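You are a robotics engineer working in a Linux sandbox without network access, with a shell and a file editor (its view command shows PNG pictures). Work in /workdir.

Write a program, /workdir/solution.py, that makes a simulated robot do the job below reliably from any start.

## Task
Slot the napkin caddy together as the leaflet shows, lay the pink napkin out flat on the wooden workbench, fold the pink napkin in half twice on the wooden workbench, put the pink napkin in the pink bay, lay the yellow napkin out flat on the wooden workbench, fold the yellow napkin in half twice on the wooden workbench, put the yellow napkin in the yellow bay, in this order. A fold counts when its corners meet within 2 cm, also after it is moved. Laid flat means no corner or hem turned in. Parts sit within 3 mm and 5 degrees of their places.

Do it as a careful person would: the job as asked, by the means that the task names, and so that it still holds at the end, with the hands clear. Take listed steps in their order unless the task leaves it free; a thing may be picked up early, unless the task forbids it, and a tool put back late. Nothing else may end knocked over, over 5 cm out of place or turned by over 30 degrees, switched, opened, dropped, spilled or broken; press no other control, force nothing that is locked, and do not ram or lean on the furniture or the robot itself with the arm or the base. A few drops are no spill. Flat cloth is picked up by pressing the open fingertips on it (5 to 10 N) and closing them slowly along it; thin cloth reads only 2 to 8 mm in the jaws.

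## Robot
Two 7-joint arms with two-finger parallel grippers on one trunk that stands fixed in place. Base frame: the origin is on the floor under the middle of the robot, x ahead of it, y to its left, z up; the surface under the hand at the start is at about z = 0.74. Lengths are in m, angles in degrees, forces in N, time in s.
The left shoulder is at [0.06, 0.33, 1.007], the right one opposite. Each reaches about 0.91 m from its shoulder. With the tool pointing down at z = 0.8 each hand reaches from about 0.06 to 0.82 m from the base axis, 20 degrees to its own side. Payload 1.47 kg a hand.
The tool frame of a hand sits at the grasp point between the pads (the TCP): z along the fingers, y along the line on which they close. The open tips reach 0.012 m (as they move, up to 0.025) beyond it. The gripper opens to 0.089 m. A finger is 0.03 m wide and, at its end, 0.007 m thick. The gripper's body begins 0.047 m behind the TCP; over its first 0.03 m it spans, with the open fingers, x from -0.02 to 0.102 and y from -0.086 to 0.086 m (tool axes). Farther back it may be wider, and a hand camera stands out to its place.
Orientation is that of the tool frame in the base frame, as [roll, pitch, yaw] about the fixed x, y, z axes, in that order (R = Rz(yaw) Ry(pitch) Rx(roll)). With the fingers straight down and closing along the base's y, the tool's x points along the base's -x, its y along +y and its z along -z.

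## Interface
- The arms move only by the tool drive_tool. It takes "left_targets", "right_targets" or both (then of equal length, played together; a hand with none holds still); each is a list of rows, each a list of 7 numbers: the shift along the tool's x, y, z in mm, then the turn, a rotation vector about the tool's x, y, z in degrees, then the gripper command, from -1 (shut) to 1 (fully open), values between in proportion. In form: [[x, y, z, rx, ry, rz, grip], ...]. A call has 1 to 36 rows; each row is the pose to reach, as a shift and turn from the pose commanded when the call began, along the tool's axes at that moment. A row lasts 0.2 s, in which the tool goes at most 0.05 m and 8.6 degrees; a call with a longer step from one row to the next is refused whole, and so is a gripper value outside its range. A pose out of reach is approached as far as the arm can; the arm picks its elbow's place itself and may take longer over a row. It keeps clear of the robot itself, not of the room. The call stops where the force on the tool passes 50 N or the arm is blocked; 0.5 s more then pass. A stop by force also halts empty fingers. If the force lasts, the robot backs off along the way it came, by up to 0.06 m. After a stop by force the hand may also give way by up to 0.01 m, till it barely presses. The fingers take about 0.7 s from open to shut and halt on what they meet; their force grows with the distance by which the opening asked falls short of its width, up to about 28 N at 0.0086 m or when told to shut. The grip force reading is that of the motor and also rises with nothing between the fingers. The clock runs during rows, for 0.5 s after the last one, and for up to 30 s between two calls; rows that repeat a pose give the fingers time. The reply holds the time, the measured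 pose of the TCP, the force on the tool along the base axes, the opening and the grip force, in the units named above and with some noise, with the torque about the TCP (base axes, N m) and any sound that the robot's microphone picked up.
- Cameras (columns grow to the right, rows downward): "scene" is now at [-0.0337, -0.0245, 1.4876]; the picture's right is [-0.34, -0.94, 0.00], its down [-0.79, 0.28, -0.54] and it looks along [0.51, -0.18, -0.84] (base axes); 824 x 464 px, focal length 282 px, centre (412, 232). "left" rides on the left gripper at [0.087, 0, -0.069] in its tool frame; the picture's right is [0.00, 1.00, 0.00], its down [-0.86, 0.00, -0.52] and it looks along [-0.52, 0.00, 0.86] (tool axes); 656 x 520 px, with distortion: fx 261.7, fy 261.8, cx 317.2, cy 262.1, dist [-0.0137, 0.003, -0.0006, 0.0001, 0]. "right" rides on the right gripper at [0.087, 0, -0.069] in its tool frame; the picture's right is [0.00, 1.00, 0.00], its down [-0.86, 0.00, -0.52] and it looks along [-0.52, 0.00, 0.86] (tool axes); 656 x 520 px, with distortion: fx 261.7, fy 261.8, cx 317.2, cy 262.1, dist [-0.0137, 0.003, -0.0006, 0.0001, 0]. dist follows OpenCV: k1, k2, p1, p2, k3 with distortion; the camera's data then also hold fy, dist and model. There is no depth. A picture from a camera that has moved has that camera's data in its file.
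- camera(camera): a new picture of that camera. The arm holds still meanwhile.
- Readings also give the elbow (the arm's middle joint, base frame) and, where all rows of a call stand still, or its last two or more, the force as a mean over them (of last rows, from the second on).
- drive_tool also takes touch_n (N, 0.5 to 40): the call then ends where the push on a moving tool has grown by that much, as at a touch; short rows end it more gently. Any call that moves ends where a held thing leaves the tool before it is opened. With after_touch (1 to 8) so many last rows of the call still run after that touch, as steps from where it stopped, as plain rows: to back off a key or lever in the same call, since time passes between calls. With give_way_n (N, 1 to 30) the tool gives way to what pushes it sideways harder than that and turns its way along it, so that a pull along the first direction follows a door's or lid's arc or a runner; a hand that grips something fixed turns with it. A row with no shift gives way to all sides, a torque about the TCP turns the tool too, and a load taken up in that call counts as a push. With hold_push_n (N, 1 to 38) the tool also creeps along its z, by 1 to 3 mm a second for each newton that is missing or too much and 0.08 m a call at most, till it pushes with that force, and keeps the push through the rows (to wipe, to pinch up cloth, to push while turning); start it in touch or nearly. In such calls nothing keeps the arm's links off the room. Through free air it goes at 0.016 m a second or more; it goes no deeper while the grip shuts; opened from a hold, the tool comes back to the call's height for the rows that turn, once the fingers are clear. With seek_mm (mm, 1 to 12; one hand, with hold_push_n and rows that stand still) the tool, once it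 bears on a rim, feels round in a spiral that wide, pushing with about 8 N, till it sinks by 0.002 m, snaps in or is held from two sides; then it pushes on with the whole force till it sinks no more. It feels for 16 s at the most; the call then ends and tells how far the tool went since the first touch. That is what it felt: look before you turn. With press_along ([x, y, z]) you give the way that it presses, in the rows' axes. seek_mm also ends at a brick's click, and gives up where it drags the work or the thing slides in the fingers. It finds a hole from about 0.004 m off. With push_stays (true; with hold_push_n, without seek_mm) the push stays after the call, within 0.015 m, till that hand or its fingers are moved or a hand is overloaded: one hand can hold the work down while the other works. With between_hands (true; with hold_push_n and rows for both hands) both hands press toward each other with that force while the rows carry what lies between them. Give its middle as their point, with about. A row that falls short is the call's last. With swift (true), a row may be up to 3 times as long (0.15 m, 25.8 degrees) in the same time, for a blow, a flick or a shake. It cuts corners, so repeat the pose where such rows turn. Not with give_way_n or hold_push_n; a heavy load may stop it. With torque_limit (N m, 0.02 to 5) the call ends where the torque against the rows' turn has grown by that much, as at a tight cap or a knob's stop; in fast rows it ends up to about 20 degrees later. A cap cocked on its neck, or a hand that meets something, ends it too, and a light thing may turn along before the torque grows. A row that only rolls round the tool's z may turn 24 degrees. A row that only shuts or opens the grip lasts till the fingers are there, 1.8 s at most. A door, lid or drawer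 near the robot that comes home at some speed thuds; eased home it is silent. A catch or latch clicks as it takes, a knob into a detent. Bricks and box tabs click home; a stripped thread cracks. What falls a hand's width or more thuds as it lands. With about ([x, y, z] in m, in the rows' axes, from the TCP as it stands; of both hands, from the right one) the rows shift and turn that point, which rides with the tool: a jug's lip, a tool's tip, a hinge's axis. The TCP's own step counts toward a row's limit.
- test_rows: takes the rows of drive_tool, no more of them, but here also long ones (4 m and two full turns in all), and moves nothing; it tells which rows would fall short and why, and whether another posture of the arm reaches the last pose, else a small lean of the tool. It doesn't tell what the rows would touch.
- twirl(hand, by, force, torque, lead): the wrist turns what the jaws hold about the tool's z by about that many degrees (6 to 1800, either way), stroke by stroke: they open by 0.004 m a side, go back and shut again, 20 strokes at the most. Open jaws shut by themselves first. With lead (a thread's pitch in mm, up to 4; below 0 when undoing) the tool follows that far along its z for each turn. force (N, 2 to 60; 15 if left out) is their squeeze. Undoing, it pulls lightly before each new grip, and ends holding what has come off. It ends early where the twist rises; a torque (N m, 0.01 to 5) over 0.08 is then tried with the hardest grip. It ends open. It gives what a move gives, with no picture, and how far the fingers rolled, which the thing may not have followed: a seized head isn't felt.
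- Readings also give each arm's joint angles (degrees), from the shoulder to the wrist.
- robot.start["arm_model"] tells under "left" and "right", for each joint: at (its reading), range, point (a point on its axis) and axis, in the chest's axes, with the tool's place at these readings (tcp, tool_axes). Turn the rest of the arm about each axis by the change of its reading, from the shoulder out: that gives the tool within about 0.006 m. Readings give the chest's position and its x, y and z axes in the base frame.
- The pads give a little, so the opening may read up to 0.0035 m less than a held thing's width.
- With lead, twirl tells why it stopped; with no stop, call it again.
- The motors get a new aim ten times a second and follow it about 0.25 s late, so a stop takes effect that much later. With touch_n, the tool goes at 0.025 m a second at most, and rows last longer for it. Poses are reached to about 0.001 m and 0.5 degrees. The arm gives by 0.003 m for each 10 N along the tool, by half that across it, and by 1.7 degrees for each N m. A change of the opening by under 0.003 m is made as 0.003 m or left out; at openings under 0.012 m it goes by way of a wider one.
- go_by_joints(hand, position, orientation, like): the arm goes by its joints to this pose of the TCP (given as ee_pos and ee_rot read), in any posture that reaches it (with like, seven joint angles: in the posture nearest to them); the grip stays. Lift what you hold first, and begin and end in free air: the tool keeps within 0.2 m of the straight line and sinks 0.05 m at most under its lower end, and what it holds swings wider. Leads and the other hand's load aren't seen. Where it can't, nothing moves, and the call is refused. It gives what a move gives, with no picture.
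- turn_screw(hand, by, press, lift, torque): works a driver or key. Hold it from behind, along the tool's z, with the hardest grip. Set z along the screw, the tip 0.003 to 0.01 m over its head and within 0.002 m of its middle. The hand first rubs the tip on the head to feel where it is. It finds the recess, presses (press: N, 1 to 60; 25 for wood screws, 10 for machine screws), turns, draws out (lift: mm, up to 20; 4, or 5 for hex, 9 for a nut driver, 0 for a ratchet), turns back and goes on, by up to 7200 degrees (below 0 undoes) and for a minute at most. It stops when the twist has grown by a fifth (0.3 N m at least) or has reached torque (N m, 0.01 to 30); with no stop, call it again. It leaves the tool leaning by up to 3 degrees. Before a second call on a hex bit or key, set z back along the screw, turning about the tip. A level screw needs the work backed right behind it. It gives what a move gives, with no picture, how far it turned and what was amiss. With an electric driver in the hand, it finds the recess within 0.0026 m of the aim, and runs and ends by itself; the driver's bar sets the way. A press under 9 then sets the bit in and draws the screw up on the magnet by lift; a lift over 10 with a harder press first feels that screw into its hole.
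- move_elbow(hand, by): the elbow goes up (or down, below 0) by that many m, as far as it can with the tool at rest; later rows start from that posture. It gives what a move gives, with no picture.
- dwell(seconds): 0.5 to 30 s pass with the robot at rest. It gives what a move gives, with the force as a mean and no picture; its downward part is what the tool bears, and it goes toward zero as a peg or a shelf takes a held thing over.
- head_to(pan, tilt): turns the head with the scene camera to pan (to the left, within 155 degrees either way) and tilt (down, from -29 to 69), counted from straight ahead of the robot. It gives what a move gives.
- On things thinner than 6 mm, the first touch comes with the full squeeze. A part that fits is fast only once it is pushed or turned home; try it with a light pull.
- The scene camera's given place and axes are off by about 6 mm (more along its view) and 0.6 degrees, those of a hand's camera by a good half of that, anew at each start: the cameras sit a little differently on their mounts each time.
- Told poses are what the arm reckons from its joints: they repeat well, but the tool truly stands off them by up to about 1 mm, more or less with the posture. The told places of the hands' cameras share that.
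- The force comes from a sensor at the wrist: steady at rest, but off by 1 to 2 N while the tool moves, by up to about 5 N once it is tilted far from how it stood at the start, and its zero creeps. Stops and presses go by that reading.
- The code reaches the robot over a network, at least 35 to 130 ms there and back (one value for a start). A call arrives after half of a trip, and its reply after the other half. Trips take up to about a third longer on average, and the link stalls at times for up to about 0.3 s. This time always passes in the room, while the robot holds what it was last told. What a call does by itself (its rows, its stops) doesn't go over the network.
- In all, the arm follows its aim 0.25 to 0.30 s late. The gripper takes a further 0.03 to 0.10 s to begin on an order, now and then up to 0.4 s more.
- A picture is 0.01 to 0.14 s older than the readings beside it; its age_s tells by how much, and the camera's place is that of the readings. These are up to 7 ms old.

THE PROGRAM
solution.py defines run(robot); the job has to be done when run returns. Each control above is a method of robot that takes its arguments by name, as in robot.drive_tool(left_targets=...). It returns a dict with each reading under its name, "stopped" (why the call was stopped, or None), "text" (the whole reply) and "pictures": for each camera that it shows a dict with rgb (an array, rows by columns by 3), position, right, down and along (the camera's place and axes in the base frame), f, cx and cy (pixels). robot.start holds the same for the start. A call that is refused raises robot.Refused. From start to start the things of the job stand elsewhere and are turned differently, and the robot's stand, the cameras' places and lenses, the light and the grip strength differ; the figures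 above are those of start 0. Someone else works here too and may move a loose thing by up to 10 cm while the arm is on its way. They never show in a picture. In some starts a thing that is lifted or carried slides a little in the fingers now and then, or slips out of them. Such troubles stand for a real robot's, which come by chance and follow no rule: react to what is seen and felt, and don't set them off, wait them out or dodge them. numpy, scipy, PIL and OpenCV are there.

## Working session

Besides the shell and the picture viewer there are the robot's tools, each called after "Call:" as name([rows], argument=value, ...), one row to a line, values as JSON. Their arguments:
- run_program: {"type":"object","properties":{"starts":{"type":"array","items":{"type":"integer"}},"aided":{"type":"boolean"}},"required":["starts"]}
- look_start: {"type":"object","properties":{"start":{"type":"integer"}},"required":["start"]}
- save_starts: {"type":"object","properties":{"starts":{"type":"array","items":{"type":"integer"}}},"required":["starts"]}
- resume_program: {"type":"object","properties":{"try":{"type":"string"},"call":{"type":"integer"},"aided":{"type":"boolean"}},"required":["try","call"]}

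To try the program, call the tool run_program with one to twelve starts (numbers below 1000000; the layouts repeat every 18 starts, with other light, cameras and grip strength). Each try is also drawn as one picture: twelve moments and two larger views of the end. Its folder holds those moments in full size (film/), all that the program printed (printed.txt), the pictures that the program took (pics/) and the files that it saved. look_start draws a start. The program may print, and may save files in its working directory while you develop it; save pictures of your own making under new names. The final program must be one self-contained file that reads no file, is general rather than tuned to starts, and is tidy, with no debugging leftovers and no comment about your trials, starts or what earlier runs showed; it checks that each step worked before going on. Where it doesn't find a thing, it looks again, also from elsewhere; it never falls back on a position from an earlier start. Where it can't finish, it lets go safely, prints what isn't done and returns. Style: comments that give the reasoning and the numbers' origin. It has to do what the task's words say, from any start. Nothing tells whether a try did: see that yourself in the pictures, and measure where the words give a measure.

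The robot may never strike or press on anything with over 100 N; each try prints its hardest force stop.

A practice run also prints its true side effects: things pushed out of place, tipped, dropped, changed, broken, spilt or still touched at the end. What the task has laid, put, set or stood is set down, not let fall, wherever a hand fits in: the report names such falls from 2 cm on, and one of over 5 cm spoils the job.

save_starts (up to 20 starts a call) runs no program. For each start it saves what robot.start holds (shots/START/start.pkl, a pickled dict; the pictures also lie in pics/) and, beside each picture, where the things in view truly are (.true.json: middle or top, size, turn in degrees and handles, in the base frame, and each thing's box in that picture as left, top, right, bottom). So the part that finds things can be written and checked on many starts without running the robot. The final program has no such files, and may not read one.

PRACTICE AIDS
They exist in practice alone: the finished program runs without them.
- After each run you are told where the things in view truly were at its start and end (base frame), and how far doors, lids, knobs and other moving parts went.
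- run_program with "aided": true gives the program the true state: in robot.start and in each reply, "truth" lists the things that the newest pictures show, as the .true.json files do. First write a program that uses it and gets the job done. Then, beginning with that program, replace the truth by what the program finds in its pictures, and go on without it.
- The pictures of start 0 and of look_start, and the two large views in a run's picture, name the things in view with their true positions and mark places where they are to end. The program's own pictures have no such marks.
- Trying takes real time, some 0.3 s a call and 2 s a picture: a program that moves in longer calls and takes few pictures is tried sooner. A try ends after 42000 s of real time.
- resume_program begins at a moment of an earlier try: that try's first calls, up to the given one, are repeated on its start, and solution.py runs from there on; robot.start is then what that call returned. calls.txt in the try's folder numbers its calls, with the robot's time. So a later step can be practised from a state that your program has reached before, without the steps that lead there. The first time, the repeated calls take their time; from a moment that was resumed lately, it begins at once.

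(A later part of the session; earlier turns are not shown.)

```bash
cd /workdir; cat dev/p7_flatten.py
```

```text
CLOTH_Z = BENCH + 0.002
PRESSED_Z = BENCH + TIP_REACH + 0.001       # the TCP while the fingertips stand on the cloth
PINCH_GAP = 0.03            # narrower jaws slip off the hem instead of buckling it
LIP = 0.0127                # a pinch leaves the hem creased this far in
FRESH_LIP, IRONED_LIP = 0.0075, 0.0045      # least heights: a sound lip stands 12 mm high, and 10 once ironed
# What shut jaws read: empty under 0.3 mm, on one layer of cloth 1.4 to 1.8 by the grip's strength,
# on two layers 0.35 to 0.9 more, on four 3.1 to 3.6.
HOLDS = 0.0007
TWO_LAYERS, FOUR_LAYERS = (HOLDS, 0.0032), (0.0026, 0.0039)
PATIENCE = 6000             # s on the robot's clock after which no napkin is laid out anew


class Spoilt(Failed):
    """A step went wrong in a way that laying the napkin out anew can mend."""


def tip_reach(gap):
    """How far the fingertips stand out beyond the TCP, measured by touching the bench."""
    return np.interp(gap, (0, 0.02, 0.04, 0.06, FULL_GAP), (0.0247, 0.0257, 0.0242, 0.0214, 0.0122))


def tip_pose(xy, z, yaw, pitch=0.0, roll=0.0, gap=0.0):
    """The pose that brings the point between the fingertips, not the TCP, to a place."""
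    q = pose(xy, z, yaw, pitch, roll, gap)
    q[:3] -= TIP_REACH * tool_axes(q)[:, 2]
    return q


def lean_toward(way, yaw, degrees):
    """The roll that points the fingers a little along a level way that runs with the closing line."""
    return degrees * np.sign(direction(yaw - 90) @ way)


def off_caddy(worker, places, half=(0.19, 0.1)):
    return (np.abs((places - worker.caddy.xy) @ worker.caddy.axes[:2, :2]) > half).any(-1)


def workable(worker, hand, q):
    """In reach, with the fingers beside the caddy. The gripper's body, which spans 0.102 to the camera's
    side and begins 0.07 above the tips, clears the sides, but not the end boards' arches or the divider."""
    turn = turn_z(q[3])[:2, :2].T
    fingers = q[:2] + box(0, 0, 0.02, 0.03) @ turn
    body = q[:2] + np.mgrid[-0.115:0.04:0.015, -0.06:0.07:0.015].reshape(2, -1).T @ turn
    clear = off_caddy(worker, fingers).all() and all(off_caddy(worker, body, half).all() for half in ((0.18, 0.065), (0.015, 0.1)))
    camera = q[:2] - CAMERA_IN_TOOL[0] * direction(q[3])
    crossed = np.linalg.norm([q[:2], camera] - SHOULDER[other(hand)], axis=1).min() < 0.175      # the robot would keep it off
    return reachable(hand, q, -0.01) and not crossed and (q[2] > 0.87 or clear)


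class Space:
    """A stretch of bare bench: the x of the bench's near edge and of the stretch's far end,
    the y of its middle and of the bench's left edge, and the places that trays take up."""

    def __init__(self, near, end, y, left, trays):
        self.near, self.end, self.y, self.left, self.trays = near, end, y, left, trays
        self.other_napkin = np.inf          # the x at which it begins
        # A hem that is let go ends up to 0.035 beyond the jaws.
        self.release = min(near + NAPKIN - 0.015, end - 0.04)
        self.middle = np.array([self.release + 0.035 - NAPKIN / 2, y])

    def on_bench(self, place, margin):
        """True if a fingertip can stand there: so far from the edges, and half its width from a tray's rim."""
        return place[0] > self.near + margin and place[1] < self.left - margin and self.trays.query(place)[0] > 0.015


def abreast(middle, z, width, yaws, turn=0.0):
    """Both hands side by side, the left one on the left; turned as a pair by an angle."""
    return {h: pose(middle + side * width / 2 * direction(90 + turn), z, yaws[h] + turn, 0, 0, 0) for h, side in zip(HANDS, (1, -1))}


CAMERAS_OUTWARD = {"left": 270.0, "right": -270.0}


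def survey(worker):
    """Finds the bench's edges and the deepest stretch in front of the trays that both hands can work on."""
    for shift in (0, 0.1, -0.1):
        find_caddy(worker)
        xy = np.array([0.4, worker.caddy.xy[1] + 0.36])
        top = TopView(worker.look("left", xy + [0, shift], 0.5, 180), xy + [0, shift], np.array([0.3, 0.48]), BENCH, 0.002)
        near, left = bench_edge(top, np.array([-1, 0])), bench_edge(top, np.array([0, 1]))
        log('EDGES', near, left)
        if near is None or left is None:
            continue
        near, left = near[0][0], left[0][1]
        xs, ys = top.grid[..., 0], top.grid[..., 1]
        floors = ndimage.binary_opening(colour_masks(top.rgb, top.wood)["grey"] & top.seen, iterations=3)
        floors &= (xs > near + 0.02) & (ys < left - 0.02)
        trays = ndimage.binary_dilation(floors, iterations=7)       # with their rims and what those hide
        blocked = trays | ~off_caddy(worker, top.grid)
        options = []
        for y in np.arange(xy[1] - 0.04, left - NAPKIN / 2 - 0.02, 0.01):
            space = Space(near, xs[blocked & (np.abs(ys - y) < NAPKIN / 2 + 0.015)].min(initial=near + 0.35), y, left, cKDTree(top.grid[trays]))
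            stages = [abreast(np.array([x, y]), z, 0.22, CAMERAS_OUTWARD)
                      for x, z in ((near - 0.03, 0.93), (near + 0.035, PRESSED_Z), (near + NAPKIN, PRESSED_Z))]
            if space.end > near + NAPKIN - 0.005 and all(workable(worker, h, stage[h]) for stage in stages for h in HANDS):
                options.append((min(space.end, near + 0.3) - 0.05 * abs(y - xy[1]), len(options), space))
        if options:
            log('SPACE', vars(max(options)[2]))
            return max(options)[2]
    raise Failed("no room was found on the bench to spread a napkin")


def napkin_in(worker, view, colour, space, centre, half, cell=0.001, least=0.005):
    def allowed(top):           # the bays have the napkins' colours, and so has the leaflet, which stands 0.56 back
        return off_caddy(worker, top.grid) & (top.grid[..., 0] < space.near + 0.55)
    return napkin_outline(view, colour, centre, half, CLOTH_Z, allowed, cell, least)


def napkin_places(worker, colour, space):
    """Where a napkin may be: where it was left, else as the head sees it, else as the hands see it from high up."""
    if colour in worker.last_seen:
        yield worker.last_seen[colour]
    worker.park(*HANDS)
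    lookouts = (("left", (0.4, space.left - 0.2)), ("left", (0.65, space.left - 0.2)), ("right", (0.45, -0.25)))
    for view in itertools.chain([worker.view("scene")], (worker.look(h, xy, 0.5, wound(h, xy, 180)) for h, xy in lookouts)):
        outline = napkin_in(worker, view, colour, space, BENCH_MIDDLE, BENCH_HALF + [0.05, 0.1], 0.003)
        if outline is not None:
            yield outline.middle


def see_napkin(worker, colour, space, height=0.4):
    """A napkin's whole outline, from straight above."""
    for xy in napkin_places(worker, colour, space):
        for extra in (0, 0.04, 0.1):
            hand = "left" if xy[1] > -0.25 else "right"
            outline = napkin_in(worker, worker.look(hand, xy, height + extra, wound(hand, xy, 180)), colour, space, xy, 0.3)
            if outline is None:
                break
            xy = worker.last_seen[colour] = outline.middle
            if outline.whole:
                state(colour, 'seen area %.3f' % (outline.area / NAPKIN ** 2))
                return outline
    raise Failed("the " + colour + " napkin was not found on the bench")


def slide(worker, hand, start, to, by=0.0):
    """Presses on the cloth and takes it along, also turning: it slips on the bench long before it does under the tips."""
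    worker.park(other(hand))
    worker.travel({hand: pose(start, 0.81, *start[3:])})
    push = worker.push([hand], 5)
    worker.go(hand, pose(z=BENCH + 0.0035 + tip_reach(start[6])), step=0.02)
    worker.go(hand, *[pose()] * 6, pose(to, yaw=start[3] + by), hold_push_n=push, step=0.03, turn=6)
    worker.go(hand, pose(z=0.86))


def drag(worker, space, outline, way, by):
    """Slides a crumpled napkin by a shift, with the shut fingertips on its farthest part along a way."""
    inner = outline.top.grid[ndimage.binary_erosion(outline.mask, iterations=14)]
    for place in inner[np.argsort(-inner @ way)][::200]:
        goal = np.clip(place + by, [space.near + 0.03, -np.inf], [np.inf, space.left - 0.03])
        for hand in sorted(HANDS, key=lambda h: np.linalg.norm(SHOULDER[h] - place)):
            start = pose(place, PRESSED_Z, wound(hand, place, 180, 180), 0, 0, 0)
            if space.on_bench(place, 0.02) and workable(worker, hand, start) and workable(worker, hand, pose(goal, *start[2:])):
                log('DRAG', hand, place, by)
                slide(worker, hand, start, goal)
                return outline.middle + goal - place
    raise Failed("no hand reaches a napkin")


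def clear_space(worker, colour, later, space):
    """Slides the napkin whose turn is still to come behind the stretch where the other will be spread.
    If the two are crumpled up against each other, that other one is drawn away first."""
    for attempt in range(6):
        behind = see_napkin(worker, later, space)
        outline = napkin_in(worker, behind.top.view, colour, space, behind.middle, 0.3, least=0.001)
        lacking = space.release + 0.04 - behind.points[:, 0].min()
        if lacking < 0 and not behind.touches(outline):
            return
        if behind.touches(outline) and attempt % 3 < 2:
            outline = see_napkin(worker, colour, space)
            if outline.area < 0.6 * NAPKIN ** 2:
                way = unit(unit(outline.middle - behind.middle) + 3 * (space.middle - outline.middle))
                worker.last_seen[colour] = drag(worker, space, outline, way, 0.07 * way)
                continue
        worker.last_seen[later] = drag(worker, space, behind, np.array([-1, 0]), np.array([max(lacking, 0) + 0.035, 0]))


def see_alone(worker, colour, later, space):
    """A napkin's outline, with the other one out of its way."""
    for cleared in (False, True):
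        outline = see_napkin(worker, colour, space)
        behind = later and napkin_in(worker, outline.top.view, later, space, outline.middle, 0.3, least=0.001)
        space.other_napkin = behind.points[:, 0].min() if behind else np.inf
        if cleared or not (outline.touches(behind, 0.006) or space.other_napkin < space.release + 0.03):
            return outline
        clear_space(worker, colour, later, space)


def pinch(worker, spots, span=PINCH_GAP, floor=BENCH):
    """Each hand takes a loop of cloth at its {hand: (place on the edge, outward normal, yaw)}. The outer
    finger starts beside the cloth and sweeps in while the inner one stays, so that nothing is dragged.
    The hand leans so that the outer tip is the lower one; level, it may skim over the hem. The jaws
    close in small steps, since the push is not kept up while they move."""
    empty = sorted(spots, key=lambda h: h in worker.parked)
    for wide, lean, push in ((span, 2, 10), (span + 0.012, 0, 12)):
        starts = {}
        for h in empty:
            place, out, yaw = spots[h]
            starts[h] = tip_pose(place - (wide / 2 - 0.002) * out, floor + 0.035, yaw, 0, lean_toward(-out, yaw, lean), wide)
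        worker.travel(starts)
        push = worker.push(empty, push)
        worker.move({h: [pose(z=floor + 0.003 + tip_reach(wide))] for h in empty}, step=0.02)
        gaps = [wide, wide, *np.linspace(wide, 0.013, 6)[1:], 0, 0]
        worker.move({h: [pose(starts[h][:2] - (wide - g) / 2 * spots[h][1], gap=g) for g in gaps] for h in empty}, hold_push_n=push)
        worker.move({h: [pose(z=floor + 0.045, roll=0), pose()] for h in empty})
        log('PINCH', lean, [worker.opening(h) for h in spots])
        empty = [h for h in empty if worker.opening(h) < HOLDS]
        if not empty:
            return True
    return False


def holding(worker, hands, layers=(HOLDS, np.inf)):
    return all(layers[0] < worker.opening(h) < layers[1] for h in hands)


def let_go(worker, hands):
    worker.still({h: [0.045] for h in hands})
    worker.move({h: [pose(z=max(worker.aim[h][2], 0.88))] for h in hands})


def corner_score(corner, leg=None):
    """1 for a right angle whose legs run as hems do, at 45 degrees to the dots; less for other bends."""
    sharp = np.clip((135 - corner["angle"]) / 35, 0, 1)
    hems = np.exp(-(np.array(corner["skew"]) / 16) ** 2)
    return sharp * (0.2 + 0.4 * (hems.mean() if leg is None else hems[leg]) + 0.4 * hems.prod() * (corner["angle"] > 65))


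def lay_by_corner(worker, colour, space, outline, inset, chance):
    """Hangs the napkin by its likeliest corner, so that it falls open, and draws it out along the bench."""
    options = []
    for corner, hand, flip in itertools.product(outline.corners(), HANDS, (90, -90)):
        yaw = wound(hand, corner["tip"], heading(corner["out"]) + flip)
        turn = wrap(-90 - heading(corner["out"]))
        end = pose(space.middle + [0.01, -0.13], 0.785, yaw + turn, 0, 0, 0)
        begin = pose(end[:2] + [0, 0.4], 1.12, yaw + turn, 0, 0, 0)     # the diagonal is 0.36 long
        poses = pose(corner["tip"], PRESSED_Z, yaw, 0, 0, 0), begin, end
        if space.on_bench(corner["tip"], 0.008) and all(workable(worker, hand, q) for q in poses):
            score = corner_score(corner) + 4 * np.linalg.norm(corner["tip"] - outline.middle) - abs(turn) / 500
            options.append((score + 2 * chance(), len(options), hand, corner, yaw, begin, end))
    if not options:
        way = space.middle - outline.middle
        worker.last_seen[colour] = drag(worker, space, outline, way, way + np.clip([chance(), chance()], -0.03, 0.03))
        return
    _, _, hand, corner, yaw, begin, end = max(options)
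    log('ONE', inset, hand, corner['tip'], corner['angle'], corner['skew'], yaw, end[3] - yaw)
    worker.park(other(hand))
    if pinch(worker, {hand: (corner["tip"] - inset * corner["out"], corner["out"], yaw)}, 0.036):
        def on_way(share, z):
            return pose(begin[:2] + share * (end[:2] - begin[:2]), z)
        worker.go(hand, pose(outline.middle, 0.97), pose(z=1.12), begin, step=0.045)
        worker.go(hand, on_way(0.3, 1.06), on_way(0.55, 0.96), on_way(0.8, 0.85), end, step=0.04)
        worker.last_seen[colour] = space.middle
    let_go(worker, [hand])


def spot_beside(outline, index, way, inset):
    """The first place along the edge from a corner where the inner finger would stand on the cloth."""
    for along in range(16, 70, 3):
        place, normal = outline.hem(index + way * along, 11)
        place = place - inset * normal
        finger = place - (PINCH_GAP + 0.001) * normal + np.linspace(-0.012, 0.012, 7)[:, None] * [-normal[1], normal[0]]
        if outline.top.sample(outline.mask, finger).mean() > 0.7:
            break
    return place, normal


def hands_apart(poses):
    """True if neither the grippers with their cameras nor a gripper and the other arm come too close."""
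    share = np.linspace(0, 1, 12)[:, None]
    body = {h: q[:2] - 0.087 * share * direction(q[3]) for h, q in poses.items()}
    arm = {h: SHOULDER[h] + share * (q[:2] - SHOULDER[h]) for h, q in poses.items()}
    return all(cKDTree(body[h]).query(body[other(h)])[0].min() > 0.1 and cKDTree(arm[h]).query(poses[other(h)][:2])[0] > 0.125
               for h in HANDS)


def lane(space, width):
    """The y along which two hands lay a napkin. The left one has no room to spare toward its shoulder."""
    return space.y - max(width - 0.22, 0) / 2


class Pair:
    """A way for both hands to take two places of the outline and to bring them abreast."""

    def __init__(self, ends, flips):
        self.turn, self.width = wrap(heading(ends[0][0] - ends[1][0]) - 90), np.linalg.norm(ends[0][0] - ends[1][0])
        self.spots = {h: (*end, wound(h, end[0], heading(end[1]) + flip)) for h, end, flip in zip(HANDS, ends, flips)}
        self.yaws = {h: spot[2] - self.turn - wrap(spot[2] - self.turn - 90, 180) for h, spot in self.spots.items()}
        self.turns_over = (ends[0][1] + ends[1][1]) @ direction(self.turn) < 0
        cameras_inward = (wrap(self.yaws["left"]) > 0) + (wrap(self.yaws["right"]) < 0)
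        self.cost = abs(self.turn) / 300 + 0.1 * cameras_inward

    def possible(self, worker, space):
        y = lane(space, self.width)
        stages = [{h: pose(place, PRESSED_Z, yaw, 0, 0, 0) for h, (place, _, yaw) in self.spots.items()},
                  abreast(np.array([space.near - 0.03, y]), 0.93, self.width, self.yaws),
                  abreast(np.array([space.release, y]), 0.79, self.width, self.yaws)]
        return abs(self.turn) < 125 and all(hands_apart(s) and all(workable(worker, h, s[h]) for h in HANDS) for s in stages)


def likely_hems(outline):
    """Stretches of the outline as (first index, last index, score): 2.6 for a whole hem between two corners."""
    corners = outline.corners()
    for a, b in itertools.permutations(corners, 2):
        length = np.linalg.norm(a["tip"] - b["tip"])
        yield a["index"], b["index"], corner_score(a, 1) + corner_score(b, 0) + 0.6 * np.exp(-((length - 0.245) / 0.02) ** 2)
    for corner in corners:          # the hem's other corner may be hidden
        yield corner["index"], corner["index"] + 225, corner_score(corner, 1)
        yield corner["index"] - 225, corner["index"], corner_score(corner, 0)


def best_pair(worker, outline, space, inset, stale, worn, chance):
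    """The stretch of outline that is most like a hem: its score and the Pair that takes it. A pinch leaves a
    ridge, and turning the napkin over makes that a lip by which the hem can be folded; so a whole hem is
    rather laid that way. So is a doubled napkin, that its open side may get its turn. If the last lay is
    stale, the same edge is not laid the same way again. If the near hem is worn, it would give no lip."""
    options = []
    for first, last, score in likely_hems(outline):
        length = np.linalg.norm(outline.run(first, first + 1) - outline.run(last, last + 1))
        way_round = 0.001 * ((last - first) % len(outline.points))
        ends = spot_beside(outline, first, 1, inset), spot_beside(outline, last, -1, inset)
        if not 0.15 < length < 0.32 or way_round > 1.3 * length or not all(space.on_bench(p + 0.006 * n, 0.003) for p, n in ends):
            continue
        score -= way_round / length - 1
        luck = chance()
        for order, flips in itertools.product((ends, ends[::-1]), itertools.product((90, -90), repeat=2)):
            pair = Pair(order, flips)
            in_line = abs(pair.turn) < 45
            if not (stale and in_line and not pair.turns_over) and pair.possible(worker, space):
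                liking = pair.turns_over * (0.9 if score > 2.1 else 0.6 if inset else -0.5)
                # A hem that is nearly in place is taken as it lies: turned, it would bring old creases to the sides.
                cost = pair.cost + (1.5 * in_line if worn else (score > 2.1) * abs(pair.turn) / 200)
                options.append((score + liking - cost + luck, len(options), score, pair))
    return max(options)[2:] if options else (0, None)


def lay_by_pair(worker, colour, space, outline, pair):
    """Hangs the napkin between both hands in front of the bench and draws it in over the edge, which
    sweeps the lower hem out. Lowered onto the bench instead, that hem would roll under.
    Returns whether both hands kept their hold."""
    def follow(stages, **options):
        worker.move({h: [stage[h] for stage in stages] for h in HANDS}, **options)

    log('TWO', 'FLIP' if pair.turns_over else 'STRAIGHT', pair.spots, pair.yaws, pair.turn)
    if pinch(worker, pair.spots):
        left, right = (worker.aim[h][:2] for h in HANDS)
        width, yaws, turn = np.linalg.norm(left - right) - 0.004, pair.yaws, pair.turn
        over = np.array([space.near + 0.1, lane(space, width)])
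        follow([abreast(((left + right) / 2 + outline.middle) / 2, 0.88, width, yaws, turn)]
               + [abreast(outline.middle + t * (over - outline.middle), 1.05, width, yaws, turn * (1 - t))
                  for t in np.linspace(0, 1, int(abs(turn) / 15) + 2)], step=0.045)
        # Taut at 2 N, then 5 mm of slack.
        follow([abreast(over, 1.05, max(width, 0.26), yaws)], step=0.004, touch_n=2)
        width = worker.at("left")[1] - worker.at("right")[1] - 0.005
        log('WIDTH', width, [worker.opening(h) for h in HANDS])
        front = space.near - 0.03 if holding(worker, HANDS) else space.near + 0.03
        path = ((front, 1.05), (front, 1.05), (front, 0.93), (space.near + 0.03, 0.86), (space.near + 0.12, 0.80), (space.release, 0.79))
        follow([abreast(np.array([x, lane(space, width)]), z, width, yaws) for x, z in path], step=0.03)
        worker.last_seen[colour] = space.middle
    held = holding(worker, HANDS)
    let_go(worker, HANDS)
    return held


def iron(worker, place, out):
    """Strokes the hem at a place outward: one fingertip holds the cloth 44 mm inside it, and the other,
    which bears less, pushes over what stands up."""
    inner = place - 0.044 * out
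    # Reaching across gets the arms in each other's way, but close to its shoulder the left one folds up tight and may stick.
    tight = np.linalg.norm(place - SHOULDER["left"]) < 0.2 and place[1] < 0.22
    for hand in HANDS[::-1] if tight else HANDS if place[1] < 0.27 else ["left"]:
        yaws = sorted((wound(hand, inner, heading(out) + side) for side in (90, -90)), key=lambda y: abs(y - worker.aim[hand][3]))
        for yaw in yaws:
            start = tip_pose(inner, 0.78, yaw, 0, lean_toward(out, yaw, 1.5))
            stroke = [pose(start[:2] + gap / 2 * out, BENCH + 0.003 + tip_reach(gap), *start[3:6], gap)
                      for gap in (0, 0, 0, *np.linspace(0.013, 0.06, 6))]
            if workable(worker, hand, stroke[0]) and workable(worker, hand, stroke[-1]):
                worker.park(other(hand))
                worker.travel({hand: start})
                push = worker.push([hand], 4)
                worker.go(hand, stroke[0], step=0.02)
                worker.go(hand, *stroke[1:], hold_push_n=push)
                worker.go(hand, pose(z=TRAVEL_Z))
                log('IRON', hand, place, out)
                return
    log('NOIRON', place, out)


def strokes(square, again):
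    """Where to iron, as (place on the cloth, way outward). At first both ways at each corner, where the jaws
    have left creases; if that was not enough, wherever the napkin is still short."""
    axes = square.ahead, square.left
    if again:
        lines = [(axis, aside) for axis in (0, 1) for aside in (-0.11, -0.055, 0, 0.055, 0.11) if square.span(axis, aside) < NAPKIN - 0.006]
    else:
        lines = itertools.product((0, 1), (-0.11, 0.11))
    return [(square.middle + aside * axes[1 - axis], way * axes[axis]) for axis, aside in lines for way in (-1, 1)]


def square_up(worker, colour, space, square, by):
    """Slides an open napkin away from the robot by a length and turns it square. Returns its new outline."""
    start = pose(square.middle, 0, wound("left", square.middle, square.yaw, 180), 0, 0, FULL_GAP)
    slide(worker, "left", start, square.middle + [by, 0], -square.yaw)
    log('NOTE squared', round(by, 3))
    return see_napkin(worker, colour, space)


def lies_open(outline):
    """True if no more than a hem or a corner is turned in."""
    return Rectangle(outline, 0).fits(NAPKIN, 0.03, 0.01, 0.03)


def lies_flat(outline):
    """A hem or corner that is turned in takes a whole lip's width, 12 mm, off the outline."""
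    return Rectangle(outline, 0).fits(NAPKIN, 0.008, 0.006, 0.008)


def smooth_out(worker, colour, space, outline):
    """Irons a napkin that lies open, twice if need be. Returns its new outline."""
    for again in (False, True):
        square = Rectangle(outline, 0)
        # The fingers need 0.033 beyond the far hem's crease, and both hands work best square to the robot.
        crowded = square.middle[0] + square.size[0] / 2 - again * LIP + 0.033 - min(space.end, space.other_napkin)
        if crowded > 0.004 or abs(square.yaw) > 8:
            outline = square_up(worker, colour, space, square, -max(crowded, 0))
            square = Rectangle(outline, 0)
        for start, out in strokes(square, again):
            iron(worker, outline.leaves(start, out), out)
        outline = see_napkin(worker, colour, space)
        if lies_flat(outline) or not lies_open(outline):
            break
    return outline


def lip_heights(worker, colour, space, outline):
    """How high the far and the near hem of an open napkin stand, each at its left and right corner.
    What is raised shows farther out from low above the napkin than it did from high up."""
    square = Rectangle(outline, 0)
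    heights = np.zeros((2, 2))
    for column, side in enumerate((1, -1)):
        beside = side * square.left
        view = worker.look("left", square.middle + 0.11 * beside, 0.15, square.yaw + 90)
        low = napkin_in(worker, view, colour, space, square.middle, 0.18)
        for row, out in enumerate((square.ahead, -square.ahead) if low else ()):
            starts = square.middle + 0.09 * out + np.arange(0.108, 0.12, 0.001)[:, None] * beside
            reach = np.array([np.mean([o.leaves(start, out) @ out for start in starts]) for o in (outline, low)])
            lenses = np.array([o.top.view.frame.origin for o in (outline, low)])
            slope = (reach - lenses[:, :2] @ out) / (lenses[:, 2] - CLOTH_Z)
            heights[row, column] = (reach[1] - reach[0]) / (slope[1] - slope[0])
    return heights


def lay_flat(worker, colour, later, space, doubled, dice):
    """Lays the napkin out again and again, each time by the best corners that show, till it is a full
    square. Returns its Rectangle; the far hem is then left with a low lip that points outward."""
    laid, by_corner, stuck, area = None, False, int(doubled), 0
    for attempt in range(30):
        if worker.reading["time_s"] > PATIENCE:
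            break
        outline = see_alone(worker, colour, later, space)
        # A corner that lacks its lip curls in the first fold two times in three, so that is the last resort.
        fussy = attempt < 12
        far, near = lip_heights(worker, colour, space, outline) if fussy and lies_open(outline) else np.zeros((2, 2))
        if laid and laid.turns_over and not stuck and lies_open(outline) and (far.min() > FRESH_LIP or not fussy):
            outline = smooth_out(worker, colour, space, outline)
            far, near = lip_heights(worker, colour, space, outline) if fussy and lies_open(outline) else np.zeros((2, 2))
            square = Rectangle(outline, 0)
            # A far corner that is tucked under hardly dents the outline, but shortens its hem by 7 mm or more.
            lost = NAPKIN - np.linalg.norm(square.tips[0] - square.tips[1])
            if lies_flat(outline) and (far.min() > IRONED_LIP and lost < 0.007 if fussy else lost < 0.011):
                return square
        # Turning over swaps the hems, and the corners that stood with those that lay flat. That gives two lips
        # at once if both near corners lie flat, and in a second go if both far ones stand. Else a side is taken, once.
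        worn = near.max() > IRONED_LIP > far.min() and not (laid and abs(laid.turn) > 60)
        # A finger has to stand between the near hem and the bench's edge.
        if outline.area > 0.9 * NAPKIN ** 2 and outline.points[:, 0].min() < space.near + 0.011:
            square = Rectangle(outline, 0)
            outline = square_up(worker, colour, space, square, space.near + 0.018 - square.middle[0] - square.points[:, 0].min())
        # A napkin that stays small is doubled along the edge taken. A pinch inside the edge gets the top layer alone.
        before, area = area, outline.area / NAPKIN ** 2
        gained = area > before + 0.05
        stuck = 0 if area > 0.7 or by_corner or (laid and gained) else stuck + bool(laid)
        inset = 0.015 * bool(stuck)

        def chance():               # grows, so that a grip that keeps failing is not chosen for ever
            return dice.normal(0, min(0.04 + 0.015 * attempt, 0.3))
        score, pair = best_pair(worker, outline, space, inset, area > 0.9 or (laid and not gained), worn, chance)
        log('PAIR', score, stuck, 'worn' * bool(worn))
        by_corner = pair is None or stuck > 2 or score < (0.3 if by_corner else 2.0 if area < 0.42 else 0.9)
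        if by_corner:
            lay_by_corner(worker, colour, space, outline, inset, chance)
        laid = pair if not by_corner and lay_by_pair(worker, colour, space, outline, pair) else None
    raise Failed("the " + colour + " napkin could not be laid flat")
```

```bash
cd /workdir; cat dev/p8_fold.py
```

```text
HALF = NAPKIN / 2
# The way of a hem that is folded over: angle about the fold, share of the full radius, share of the hand's
# turn. It keeps inside the circle, since a taut flap would drag the lower half along.
ARC = ((10, 1, 0.05), (30, 0.97, 0.15), (55, 0.93, 0.3), (90, 0.85, 0.55), (120, 0.85, 0.8), (145, 0.9, 1), (160, 0.93, 1))
FACE_TILT = 70              # fingers this far from upright take an overhang by its faces
STAGGER = 0.0035            # what the top layer creeps toward the hems on the way into the bay
LAYER_EDGE = 0.028          # see corner_shade
EDGE_GAP = 0.004            # between the lower fingertip and the bench's edge


def fold_path(axis, radius, out, yaw, rolls, miss, drop):
    """Takes fingertips from one side of a fold's axis to the other. They end above the mirror place, shifted by miss."""
    path = [tip_pose(axis + radius * k * np.cos(np.radians(angle)) * out + miss * angle / 180, CLOTH_Z + radius * k * np.sin(np.radians(angle)),
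                     yaw, 0, rolls[0] + share * (rolls[1] - rolls[0])) for angle, k, share in ARC]
    return path + [tip_pose(axis - radius * out + miss, CLOTH_Z + drop, yaw, 0, rolls[1])]


def corner_shade(outline, folded, side=1):
    """The steepest change of brightness, per mm, from 15 to 45 mm inside a near corner (side 1: the right
    one). Smooth cloth stays under 2 %; the edge of a layer that falls short or is turned up makes 3 to 6 %."""
    light = ndimage.gaussian_filter(np.log(outline.top.rgb.sum(2) + 1.0), 0.5)
    undotted = ndimage.grey_opening(light, footprint=cv2.getStructuringElement(cv2.MORPH_ELLIPSE, (7, 7)))
    slope = ndimage.gaussian_gradient_magnitude(undotted, 1.2) * (ndimage.distance_transform_edt(outline.mask) > 5)
    depths = np.mgrid[16:45, 10:45].reshape(2, -1).T / 1000
    return np.sort(outline.top.sample(slope, folded.middle + (depths - folded.size / 2) @ [folded.ahead, side * folded.left]))[-25]


def first_fold(worker, colour, space, square, fussy):
    """Folds the far half toward the robot. The jaws close on the hem's lip from both sides without pressing on
    the bench, and carrying it over bends the lip back straight; a pinch would leave a crease that props
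    the corners apart. Returns the strip's Rectangle."""
    ahead, left, crease = square.ahead, square.left, HALF - LIP
    # Cloth shears easily, so a napkin often lies as a slight rhombus. Steering the hem makes up for half of
    # that; more would twist it, since the fold line turns along.
    aside = np.clip(0.25 * square.tips[:, 1] @ [-1, -1, 1, 1] - 0.0008, -0.004, 0.004)
    axes = abreast(square.middle + 0.001 * ahead, 0.80, NAPKIN - 0.04, CAMERAS_OUTWARD, square.yaw)
    worker.travel({h: pose(q[:2] + (crease + 0.003) * ahead, *q[2:6], PINCH_GAP) for h, q in axes.items()})
    low = BENCH + 0.0025 + tip_reach(PINCH_GAP)
    worker.move({h: [pose(z=low + 0.0035), pose(z=low), pose()] for h in HANDS}, step=0.02)
    worker.move({h: [pose(q[:2] + crease * ahead, gap=0)] for h, q in axes.items()})
    log('LIP', [worker.opening(h) for h in HANDS], 'aside', aside)
    if not holding(worker, HANDS) or abs(worker.opening("left") - worker.opening("right")) > 0.00025:     # one holds two layers
        let_go(worker, HANDS)
        raise Spoilt("the hem of the " + colour + " napkin could not be gripped")
    worker.move({h: fold_path(q[:2], crease, ahead, q[3], (0, 0), 0.002 * ahead + aside * left, 0.01) for h, q in axes.items()}, step=0.02)
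    let_go(worker, HANDS)
    worker.last_seen[colour] = square.middle - HALF / 2 * ahead
    outline = see_napkin(worker, colour, space, 0.3)
    strip = Rectangle(outline, square.yaw)
    # Corners that miss each other by 12 mm make the strip 6 mm too wide at that end.
    even = strip.fits([HALF, NAPKIN], 0.012, 0.01, 0.012) and np.abs(strip.end_spans(0) - 0.1265).max() < 0.0065
    log('NOTE shade1', [round(1000 * corner_shade(outline, strip, side)) for side in (-1, 1)], even)
    if not even or (fussy and max(corner_shade(outline, strip, side) for side in (-1, 1)) > LAYER_EDGE):
        raise Spoilt("the first fold of the " + colour + " napkin is uneven")
    return strip


def overhang(worker, colour, space, folded, turn, over):
    """Turns a folded napkin and slides it till it stands out over the bench's left edge. Returns the place
    just off that edge which is on the napkin's middle line, and the napkin's Rectangle."""
    size = folded.size[::-1] if turn else folded.size
    point, out = np.array([0, space.left]), np.array([0, 1.0])
    x = max(space.near + 0.11, 0.33)            # the arm folds no closer
    for attempt in range(5):
        by = heading(out) - 90 + turn - folded.yaw
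        goal = crossing(point + (over - size[1] / 2) * out, direction(heading(out) - 90), np.array([x, 0]), np.array([0, 1]))
        if attempt and abs(by) < 2 and abs((goal - folded.middle) @ out) < 0.003:
            return folded.middle + (EDGE_GAP - (folded.middle - point) @ out) * folded.left, folded
        # The tips stand along a strip; on a square they end up along the edge, well inside it.
        yaw = wound("left", goal, folded.yaw + by / 2 + 90 * (size[1] < 0.2 and not turn), 180) - by / 2
        slide(worker, "left", pose(folded.middle, 0, yaw, 0, 0, FULL_GAP), goal, by)
        worker.last_seen[colour], turn = goal, 0
        outline = see_napkin(worker, colour, space, 0.3)
        folded = Rectangle(outline, heading(out) - 90)
        if not folded.fits(size, [0.01, 0.025], 0.01, 0.018):
            break
        # What stands out droops and looks short, so the other end tells where the napkin lies.
        folded.middle, folded.size[1] = folded.middle + (size[1] - folded.size[1]) / 2 * folded.left, size[1]
        point, out = bench_edge(outline.top, np.array([0, 1])) or (point, out)
        space.left = point[1]
        log('EDGE', point, out, 'over', (folded.middle - point) @ out + size[1] / 2)
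    raise Spoilt("the folded " + colour + " napkin could not be slid to the bench's edge")


def face_grip(worker, place, out, layers):
    """The left hand takes all layers of an overhang: the lower finger comes in 30 mm low, rises till it
    bears the cloth, and stays there while the upper one shuts. Returns the yaw, or None if the jaws read amiss."""
    yaw = wound("left", place, heading(out) + 90)
    across = np.array([*(-np.cos(np.radians(FACE_TILT)) * out), np.sin(np.radians(FACE_TILT))])

    def lower_tip(back, below, gap):
        middle = np.array([*(place + back * out), BENCH + 0.001 - below]) + gap / 2 * across
        return tip_pose(middle, middle[2], yaw, 0, -FACE_TILT, gap)

    outside = lower_tip(0.05, 0.03, 0.06)
    worker.park("right")
    worker.travel({"left": pose(outside, 0.9, *outside[3:])})
    worker.go("left", outside, lower_tip(0.02, 0.03, 0.06), step=0.03)
    if not worker.go("left", lower_tip(0, 0.03, 0.06), lower_tip(0, 0, 0.06), step=0.005, touch_n=8):
        worker.go("left", *(lower_tip(0, 0, gap) for gap in (0.045, 0.03, 0.014, 0, 0)))
        log('FACE', worker.opening('left'))
        if holding(worker, ["left"], layers):
            return yaw
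        worker.go("left", *(lower_tip(0, 0, gap) for gap in (0.014, 0.03)))
    worker.shift("left", [*(0.05 * out), 0], step=0.02)
    worker.go("left", pose(z=0.9))
    return None


def take_overhang(worker, colour, space, folded, turn, over, aside, layers):
    """Slides a folded napkin over the edge and grips it there, so far beside its middle toward the robot.
    Returns the gripped place, the hand's yaw and the napkin's Rectangle."""
    for attempt in range(3):
        place, folded = overhang(worker, colour, space, folded, turn * (attempt == 0), over + 0.003 * attempt)
        place = place - aside * folded.ahead
        yaw = face_grip(worker, place, folded.left, layers)
        if yaw is not None:
            return place, yaw, folded
    raise Spoilt("the " + colour + " napkin could not be gripped at the bench's edge")


def second_fold(worker, colour, space, strip, fussy):
    """Folds the strip's left half onto its right half. A pinch from above would miss the lower layer,
    so the end is taken by its faces at the bench's edge. Returns the square's Rectangle."""
    place, yaw, strip = take_overhang(worker, colour, space, strip, 0, 0.022, 0, TWO_LAYERS)
    ahead, out, end_roll = strip.ahead, strip.left, 40
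    *arc, end = fold_path(strip.middle, (place - strip.middle) @ out, out, yaw, (-FACE_TILT, end_roll), 0.008 * out + STAGGER * ahead, 0.014)
    worker.go("left", *arc, step=0.02, turn=6)
    worker.go("left", end, step=0.01)
    # The lower finger keeps its height while the jaws open, then slips out from under the hem.
    rise = np.sin(np.radians(end_roll)) / 2
    worker.go("left", *(pose(end[:2] - back * out, end[2] + gap * rise + up, gap=gap)
                        for gap, back, up in ((0.014, 0, 0), (0.03, 0, 0), (0.03, 0.02, 0.005), (0.03, 0.04, 0.085))), step=0.01)
    worker.last_seen[colour] = strip.middle - HALF / 2 * out
    outline = see_napkin(worker, colour, space, 0.3)
    square = Rectangle(outline, strip.yaw)
    # Layers that miss each other widen the square, or notch its corner.
    size = HALF + np.array([STAGGER, 0])
    even = square.fits(size, 0.012, 0.006, 0.012) and all(square.end_spans(axis).max() < size[axis] + 0.0065 for axis in (0, 1))
    log('NOTE shade', round(1000 * corner_shade(outline, square)), even)
    if not even or (fussy and corner_shade(outline, square) > LAYER_EDGE):
        raise Spoilt("the second fold of the " + colour + " napkin is uneven")
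    return square


def hand_over(worker, depth):
    """Passes the napkin from the left hand to the right one, which alone reaches the bays. It hangs as a
    diamond with its corners on top; each hand comes in square to one of the two upper sides."""
    corner = np.array([0.42, max(0.05, worker.caddy.xy[1] + 0.25), 1.0])
    down_left, down_right = unit([0, 1, -1]), unit([0, -1, -1])

    def hold(hand, left, right, gap):
        tips = corner + left * down_left + right * down_right
        return tip_pose(tips, tips[2], CAMERAS_OUTWARD[hand], -45, 0, gap)

    peek(worker, 'lifted', 'left')
    worker.go("left", hold("left", 0.02, depth, 0), step=0.03)
    if not holding(worker, ["left"]):
        return False
    worker.travel({"right": hold("right", -0.05, 0.058, 0.07)})
    worker.go("right", hold("right", 0.018, 0.058, 0.07), step=0.02)
    peek(worker, 'around', 'right')
    worker.still({"right": [0, 0]})
    peek(worker, 'shut', 'right')
    log('OVER', [worker.opening(h) for h in HANDS])
    # Fewer than four layers within 18 mm of the edge mean that the corners do not meet.
    passed = worker.opening("right") > FOUR_LAYERS[0]
    giver, way = ("left", down_right) if passed else ("right", down_left)
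    worker.still({giver: [0.04]})
    worker.shift(giver, -0.06 * way)
    peek(worker, 'lgone', 'right')
    if passed:
        worker.go("right", tip_pose(corner[:2] + [0, -0.11], 0.98, CAMERAS_OUTWARD["right"]), step=0.025)
    worker.park(giver)
    peek(worker, 'upright', 'right')
    return passed and holding(worker, ["right"])


def bay_of(caddy, colour):
    """A bay's middle, and the way from the divider to it."""
    away = caddy.axes[:2, 0] * (1 if colour == "yellow" else -1)
    return caddy.xy + BAY_X * away, away


def bay_path(caddy, colour):
    """The way of drawing a hanging napkin in over one side of its bay that strains the wrist least, or None.
    The camera stays off the divider, and the fingers point back at the napkin, as they did when they took it."""
    middle, away = bay_of(caddy, colour)
    middle = middle - 0.006 * away          # the napkin is held that far beside its middle
    options = []
    for side, winding in itertools.product((90, -90), (0, -360)):
        yaw = heading(-away) + winding
        ahead = direction(yaw + side)
        path = [tip_pose(middle + along * ahead, z, yaw, 0, lean_toward(-ahead, yaw, tilt)) for along, z, tilt in (
            (-0.16, 0.98, 0), (-0.16, 0.9, 0), (-0.12, 0.86, 0), (-0.07, 0.82, 8), (-0.01, 0.79, 16), (0.038, 0.768, 16))]
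        if all(reach_left("right", q) > 0.005 and room_left("right", q) > 0.005 for q in path):
            strain = max(150, *(abs(q[3] - wrist_middle("right", q)) for q in path))
            options.append((strain + 100 * (side > 0), len(options), path))
    return min(options)[2] if options else None


def lay_in_bay(worker, colour):
    """Looks at the caddy on the way, then lays down what the right hand holds. Returns whether it could."""
    path = bay_path(worker.caddy, colour)
    if path:
        worker.go("right", tip_pose((worker.caddy.xy + path[0][:2]) / 2, 0.99, path[0][3]), pose(), pose(), step=0.025)
        worker.caddy = base_in(worker.view("right"), worker.caddy) or worker.caddy
        peek(worker, 'turned', 'right')
        path = bay_path(worker.caddy, colour)
        log('BAY', worker.caddy.origin, worker.caddy.yaw, path and path[-1])
    if not path or not holding(worker, ["right"]):
        return False
    worker.go("right", *path, step=0.025)
    peek(worker, 'laid', 'right')
    worker.go("right", pose(gap=0.014), pose(gap=0.028), pose(z=0.88), step=0.02)
    peek(worker, 'up', 'right')
    return True


def dotted(top):
    """Where a top view shows the napkins' dots: small spots that are at least 8 % paler than the cloth round them."""
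    pale = ndimage.gaussian_filter(paleness(top.rgb), 1)
    labels, _ = ndimage.label(ndimage.white_tophat(pale, size=7) > 0.08)
    sizes = np.bincount(labels.ravel())
    near = ndimage.distance_transform_edt(~((sizes > 4) & (sizes < 60))[labels]) < 8
    return ndimage.distance_transform_edt(near) > 6


def napkin_in_bay(worker, colour, height):
    """The outline of what lies in a bay, or None. Only the dots tell it from the floor."""
    middle, _ = bay_of(worker.caddy, colour)
    view = worker.look("right", middle, height, wound("right", middle, worker.caddy.yaw + 90, 180))
    state(colour, 'INBAY')
    return napkin_outline(view, colour, middle, 0.13, BASE_Z + 0.007, dotted, least=0.002)


def put_in_bay(worker, colour, space, square):
    """Takes the folded napkin by all four layers close to its corners, so that they stay together, and lays
    it in its bay. If it does not lie there as a square, it is taken out again."""
    over = 0.019
    place, yaw, square = take_overhang(worker, colour, space, square, -90, over, HALF / 2 - 0.02, FOUR_LAYERS)
    peek(worker, 'face', 'left')
    # Bending the gripped corner up past its yield creases all layers alike; in the bay they then point down together.
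    worker.go("left", *(tip_pose(place - back * square.left, z, yaw, 0, roll) for back, z, roll in (
        (0, 0.752, -60), (0.006, 0.749, -20), (0.008, 0.748, 5), (0.03, 0.8, 0), (0.08, 0.88, 0))), step=0.022)
    if hand_over(worker, over - EDGE_GAP) and lay_in_bay(worker, colour):
        middle, away = bay_of(worker.caddy, colour)
        for height in (0.3, 0.24):
            outline = napkin_in_bay(worker, colour, height)
            if outline and np.linalg.norm(outline.middle - middle) < 0.025 and Rectangle(outline, worker.caddy.yaw).fits(HALF, 0.016, 0.02, 0.025):
                return
        if outline:
            yaw = wound("right", middle, heading(-away))
            across = direction(yaw + 90)
            pinch(worker, {"right": (middle + (np.clip((outline.middle - middle) @ across, -0.02, 0.02) + 0.02) * across, across, yaw)}, 0.04, BASE_Z + 0.006)
    set_down(worker, colour, space)
    raise Spoilt("the " + colour + " napkin did not get into its bay folded")


def set_down(worker, colour, space):
    """Whatever cloth a hand still holds is laid on the bare bench; it may hang 0.27 below the fingertips."""
    for hand in HANDS:
        if worker.gap[hand] == 0 and holding(worker, [hand]):
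            place = space.middle - [0, 0.07 * (hand == "right")]
            worker.park(other(hand))
            worker.go(hand, pose(z=1.1), pose(place - [0.04, 0], 1.08, CAMERAS_OUTWARD[hand], 0, 0), pose(place + [0.04, 0], 0.785), step=0.03)
            worker.last_seen[colour] = place
            let_go(worker, [hand])
```

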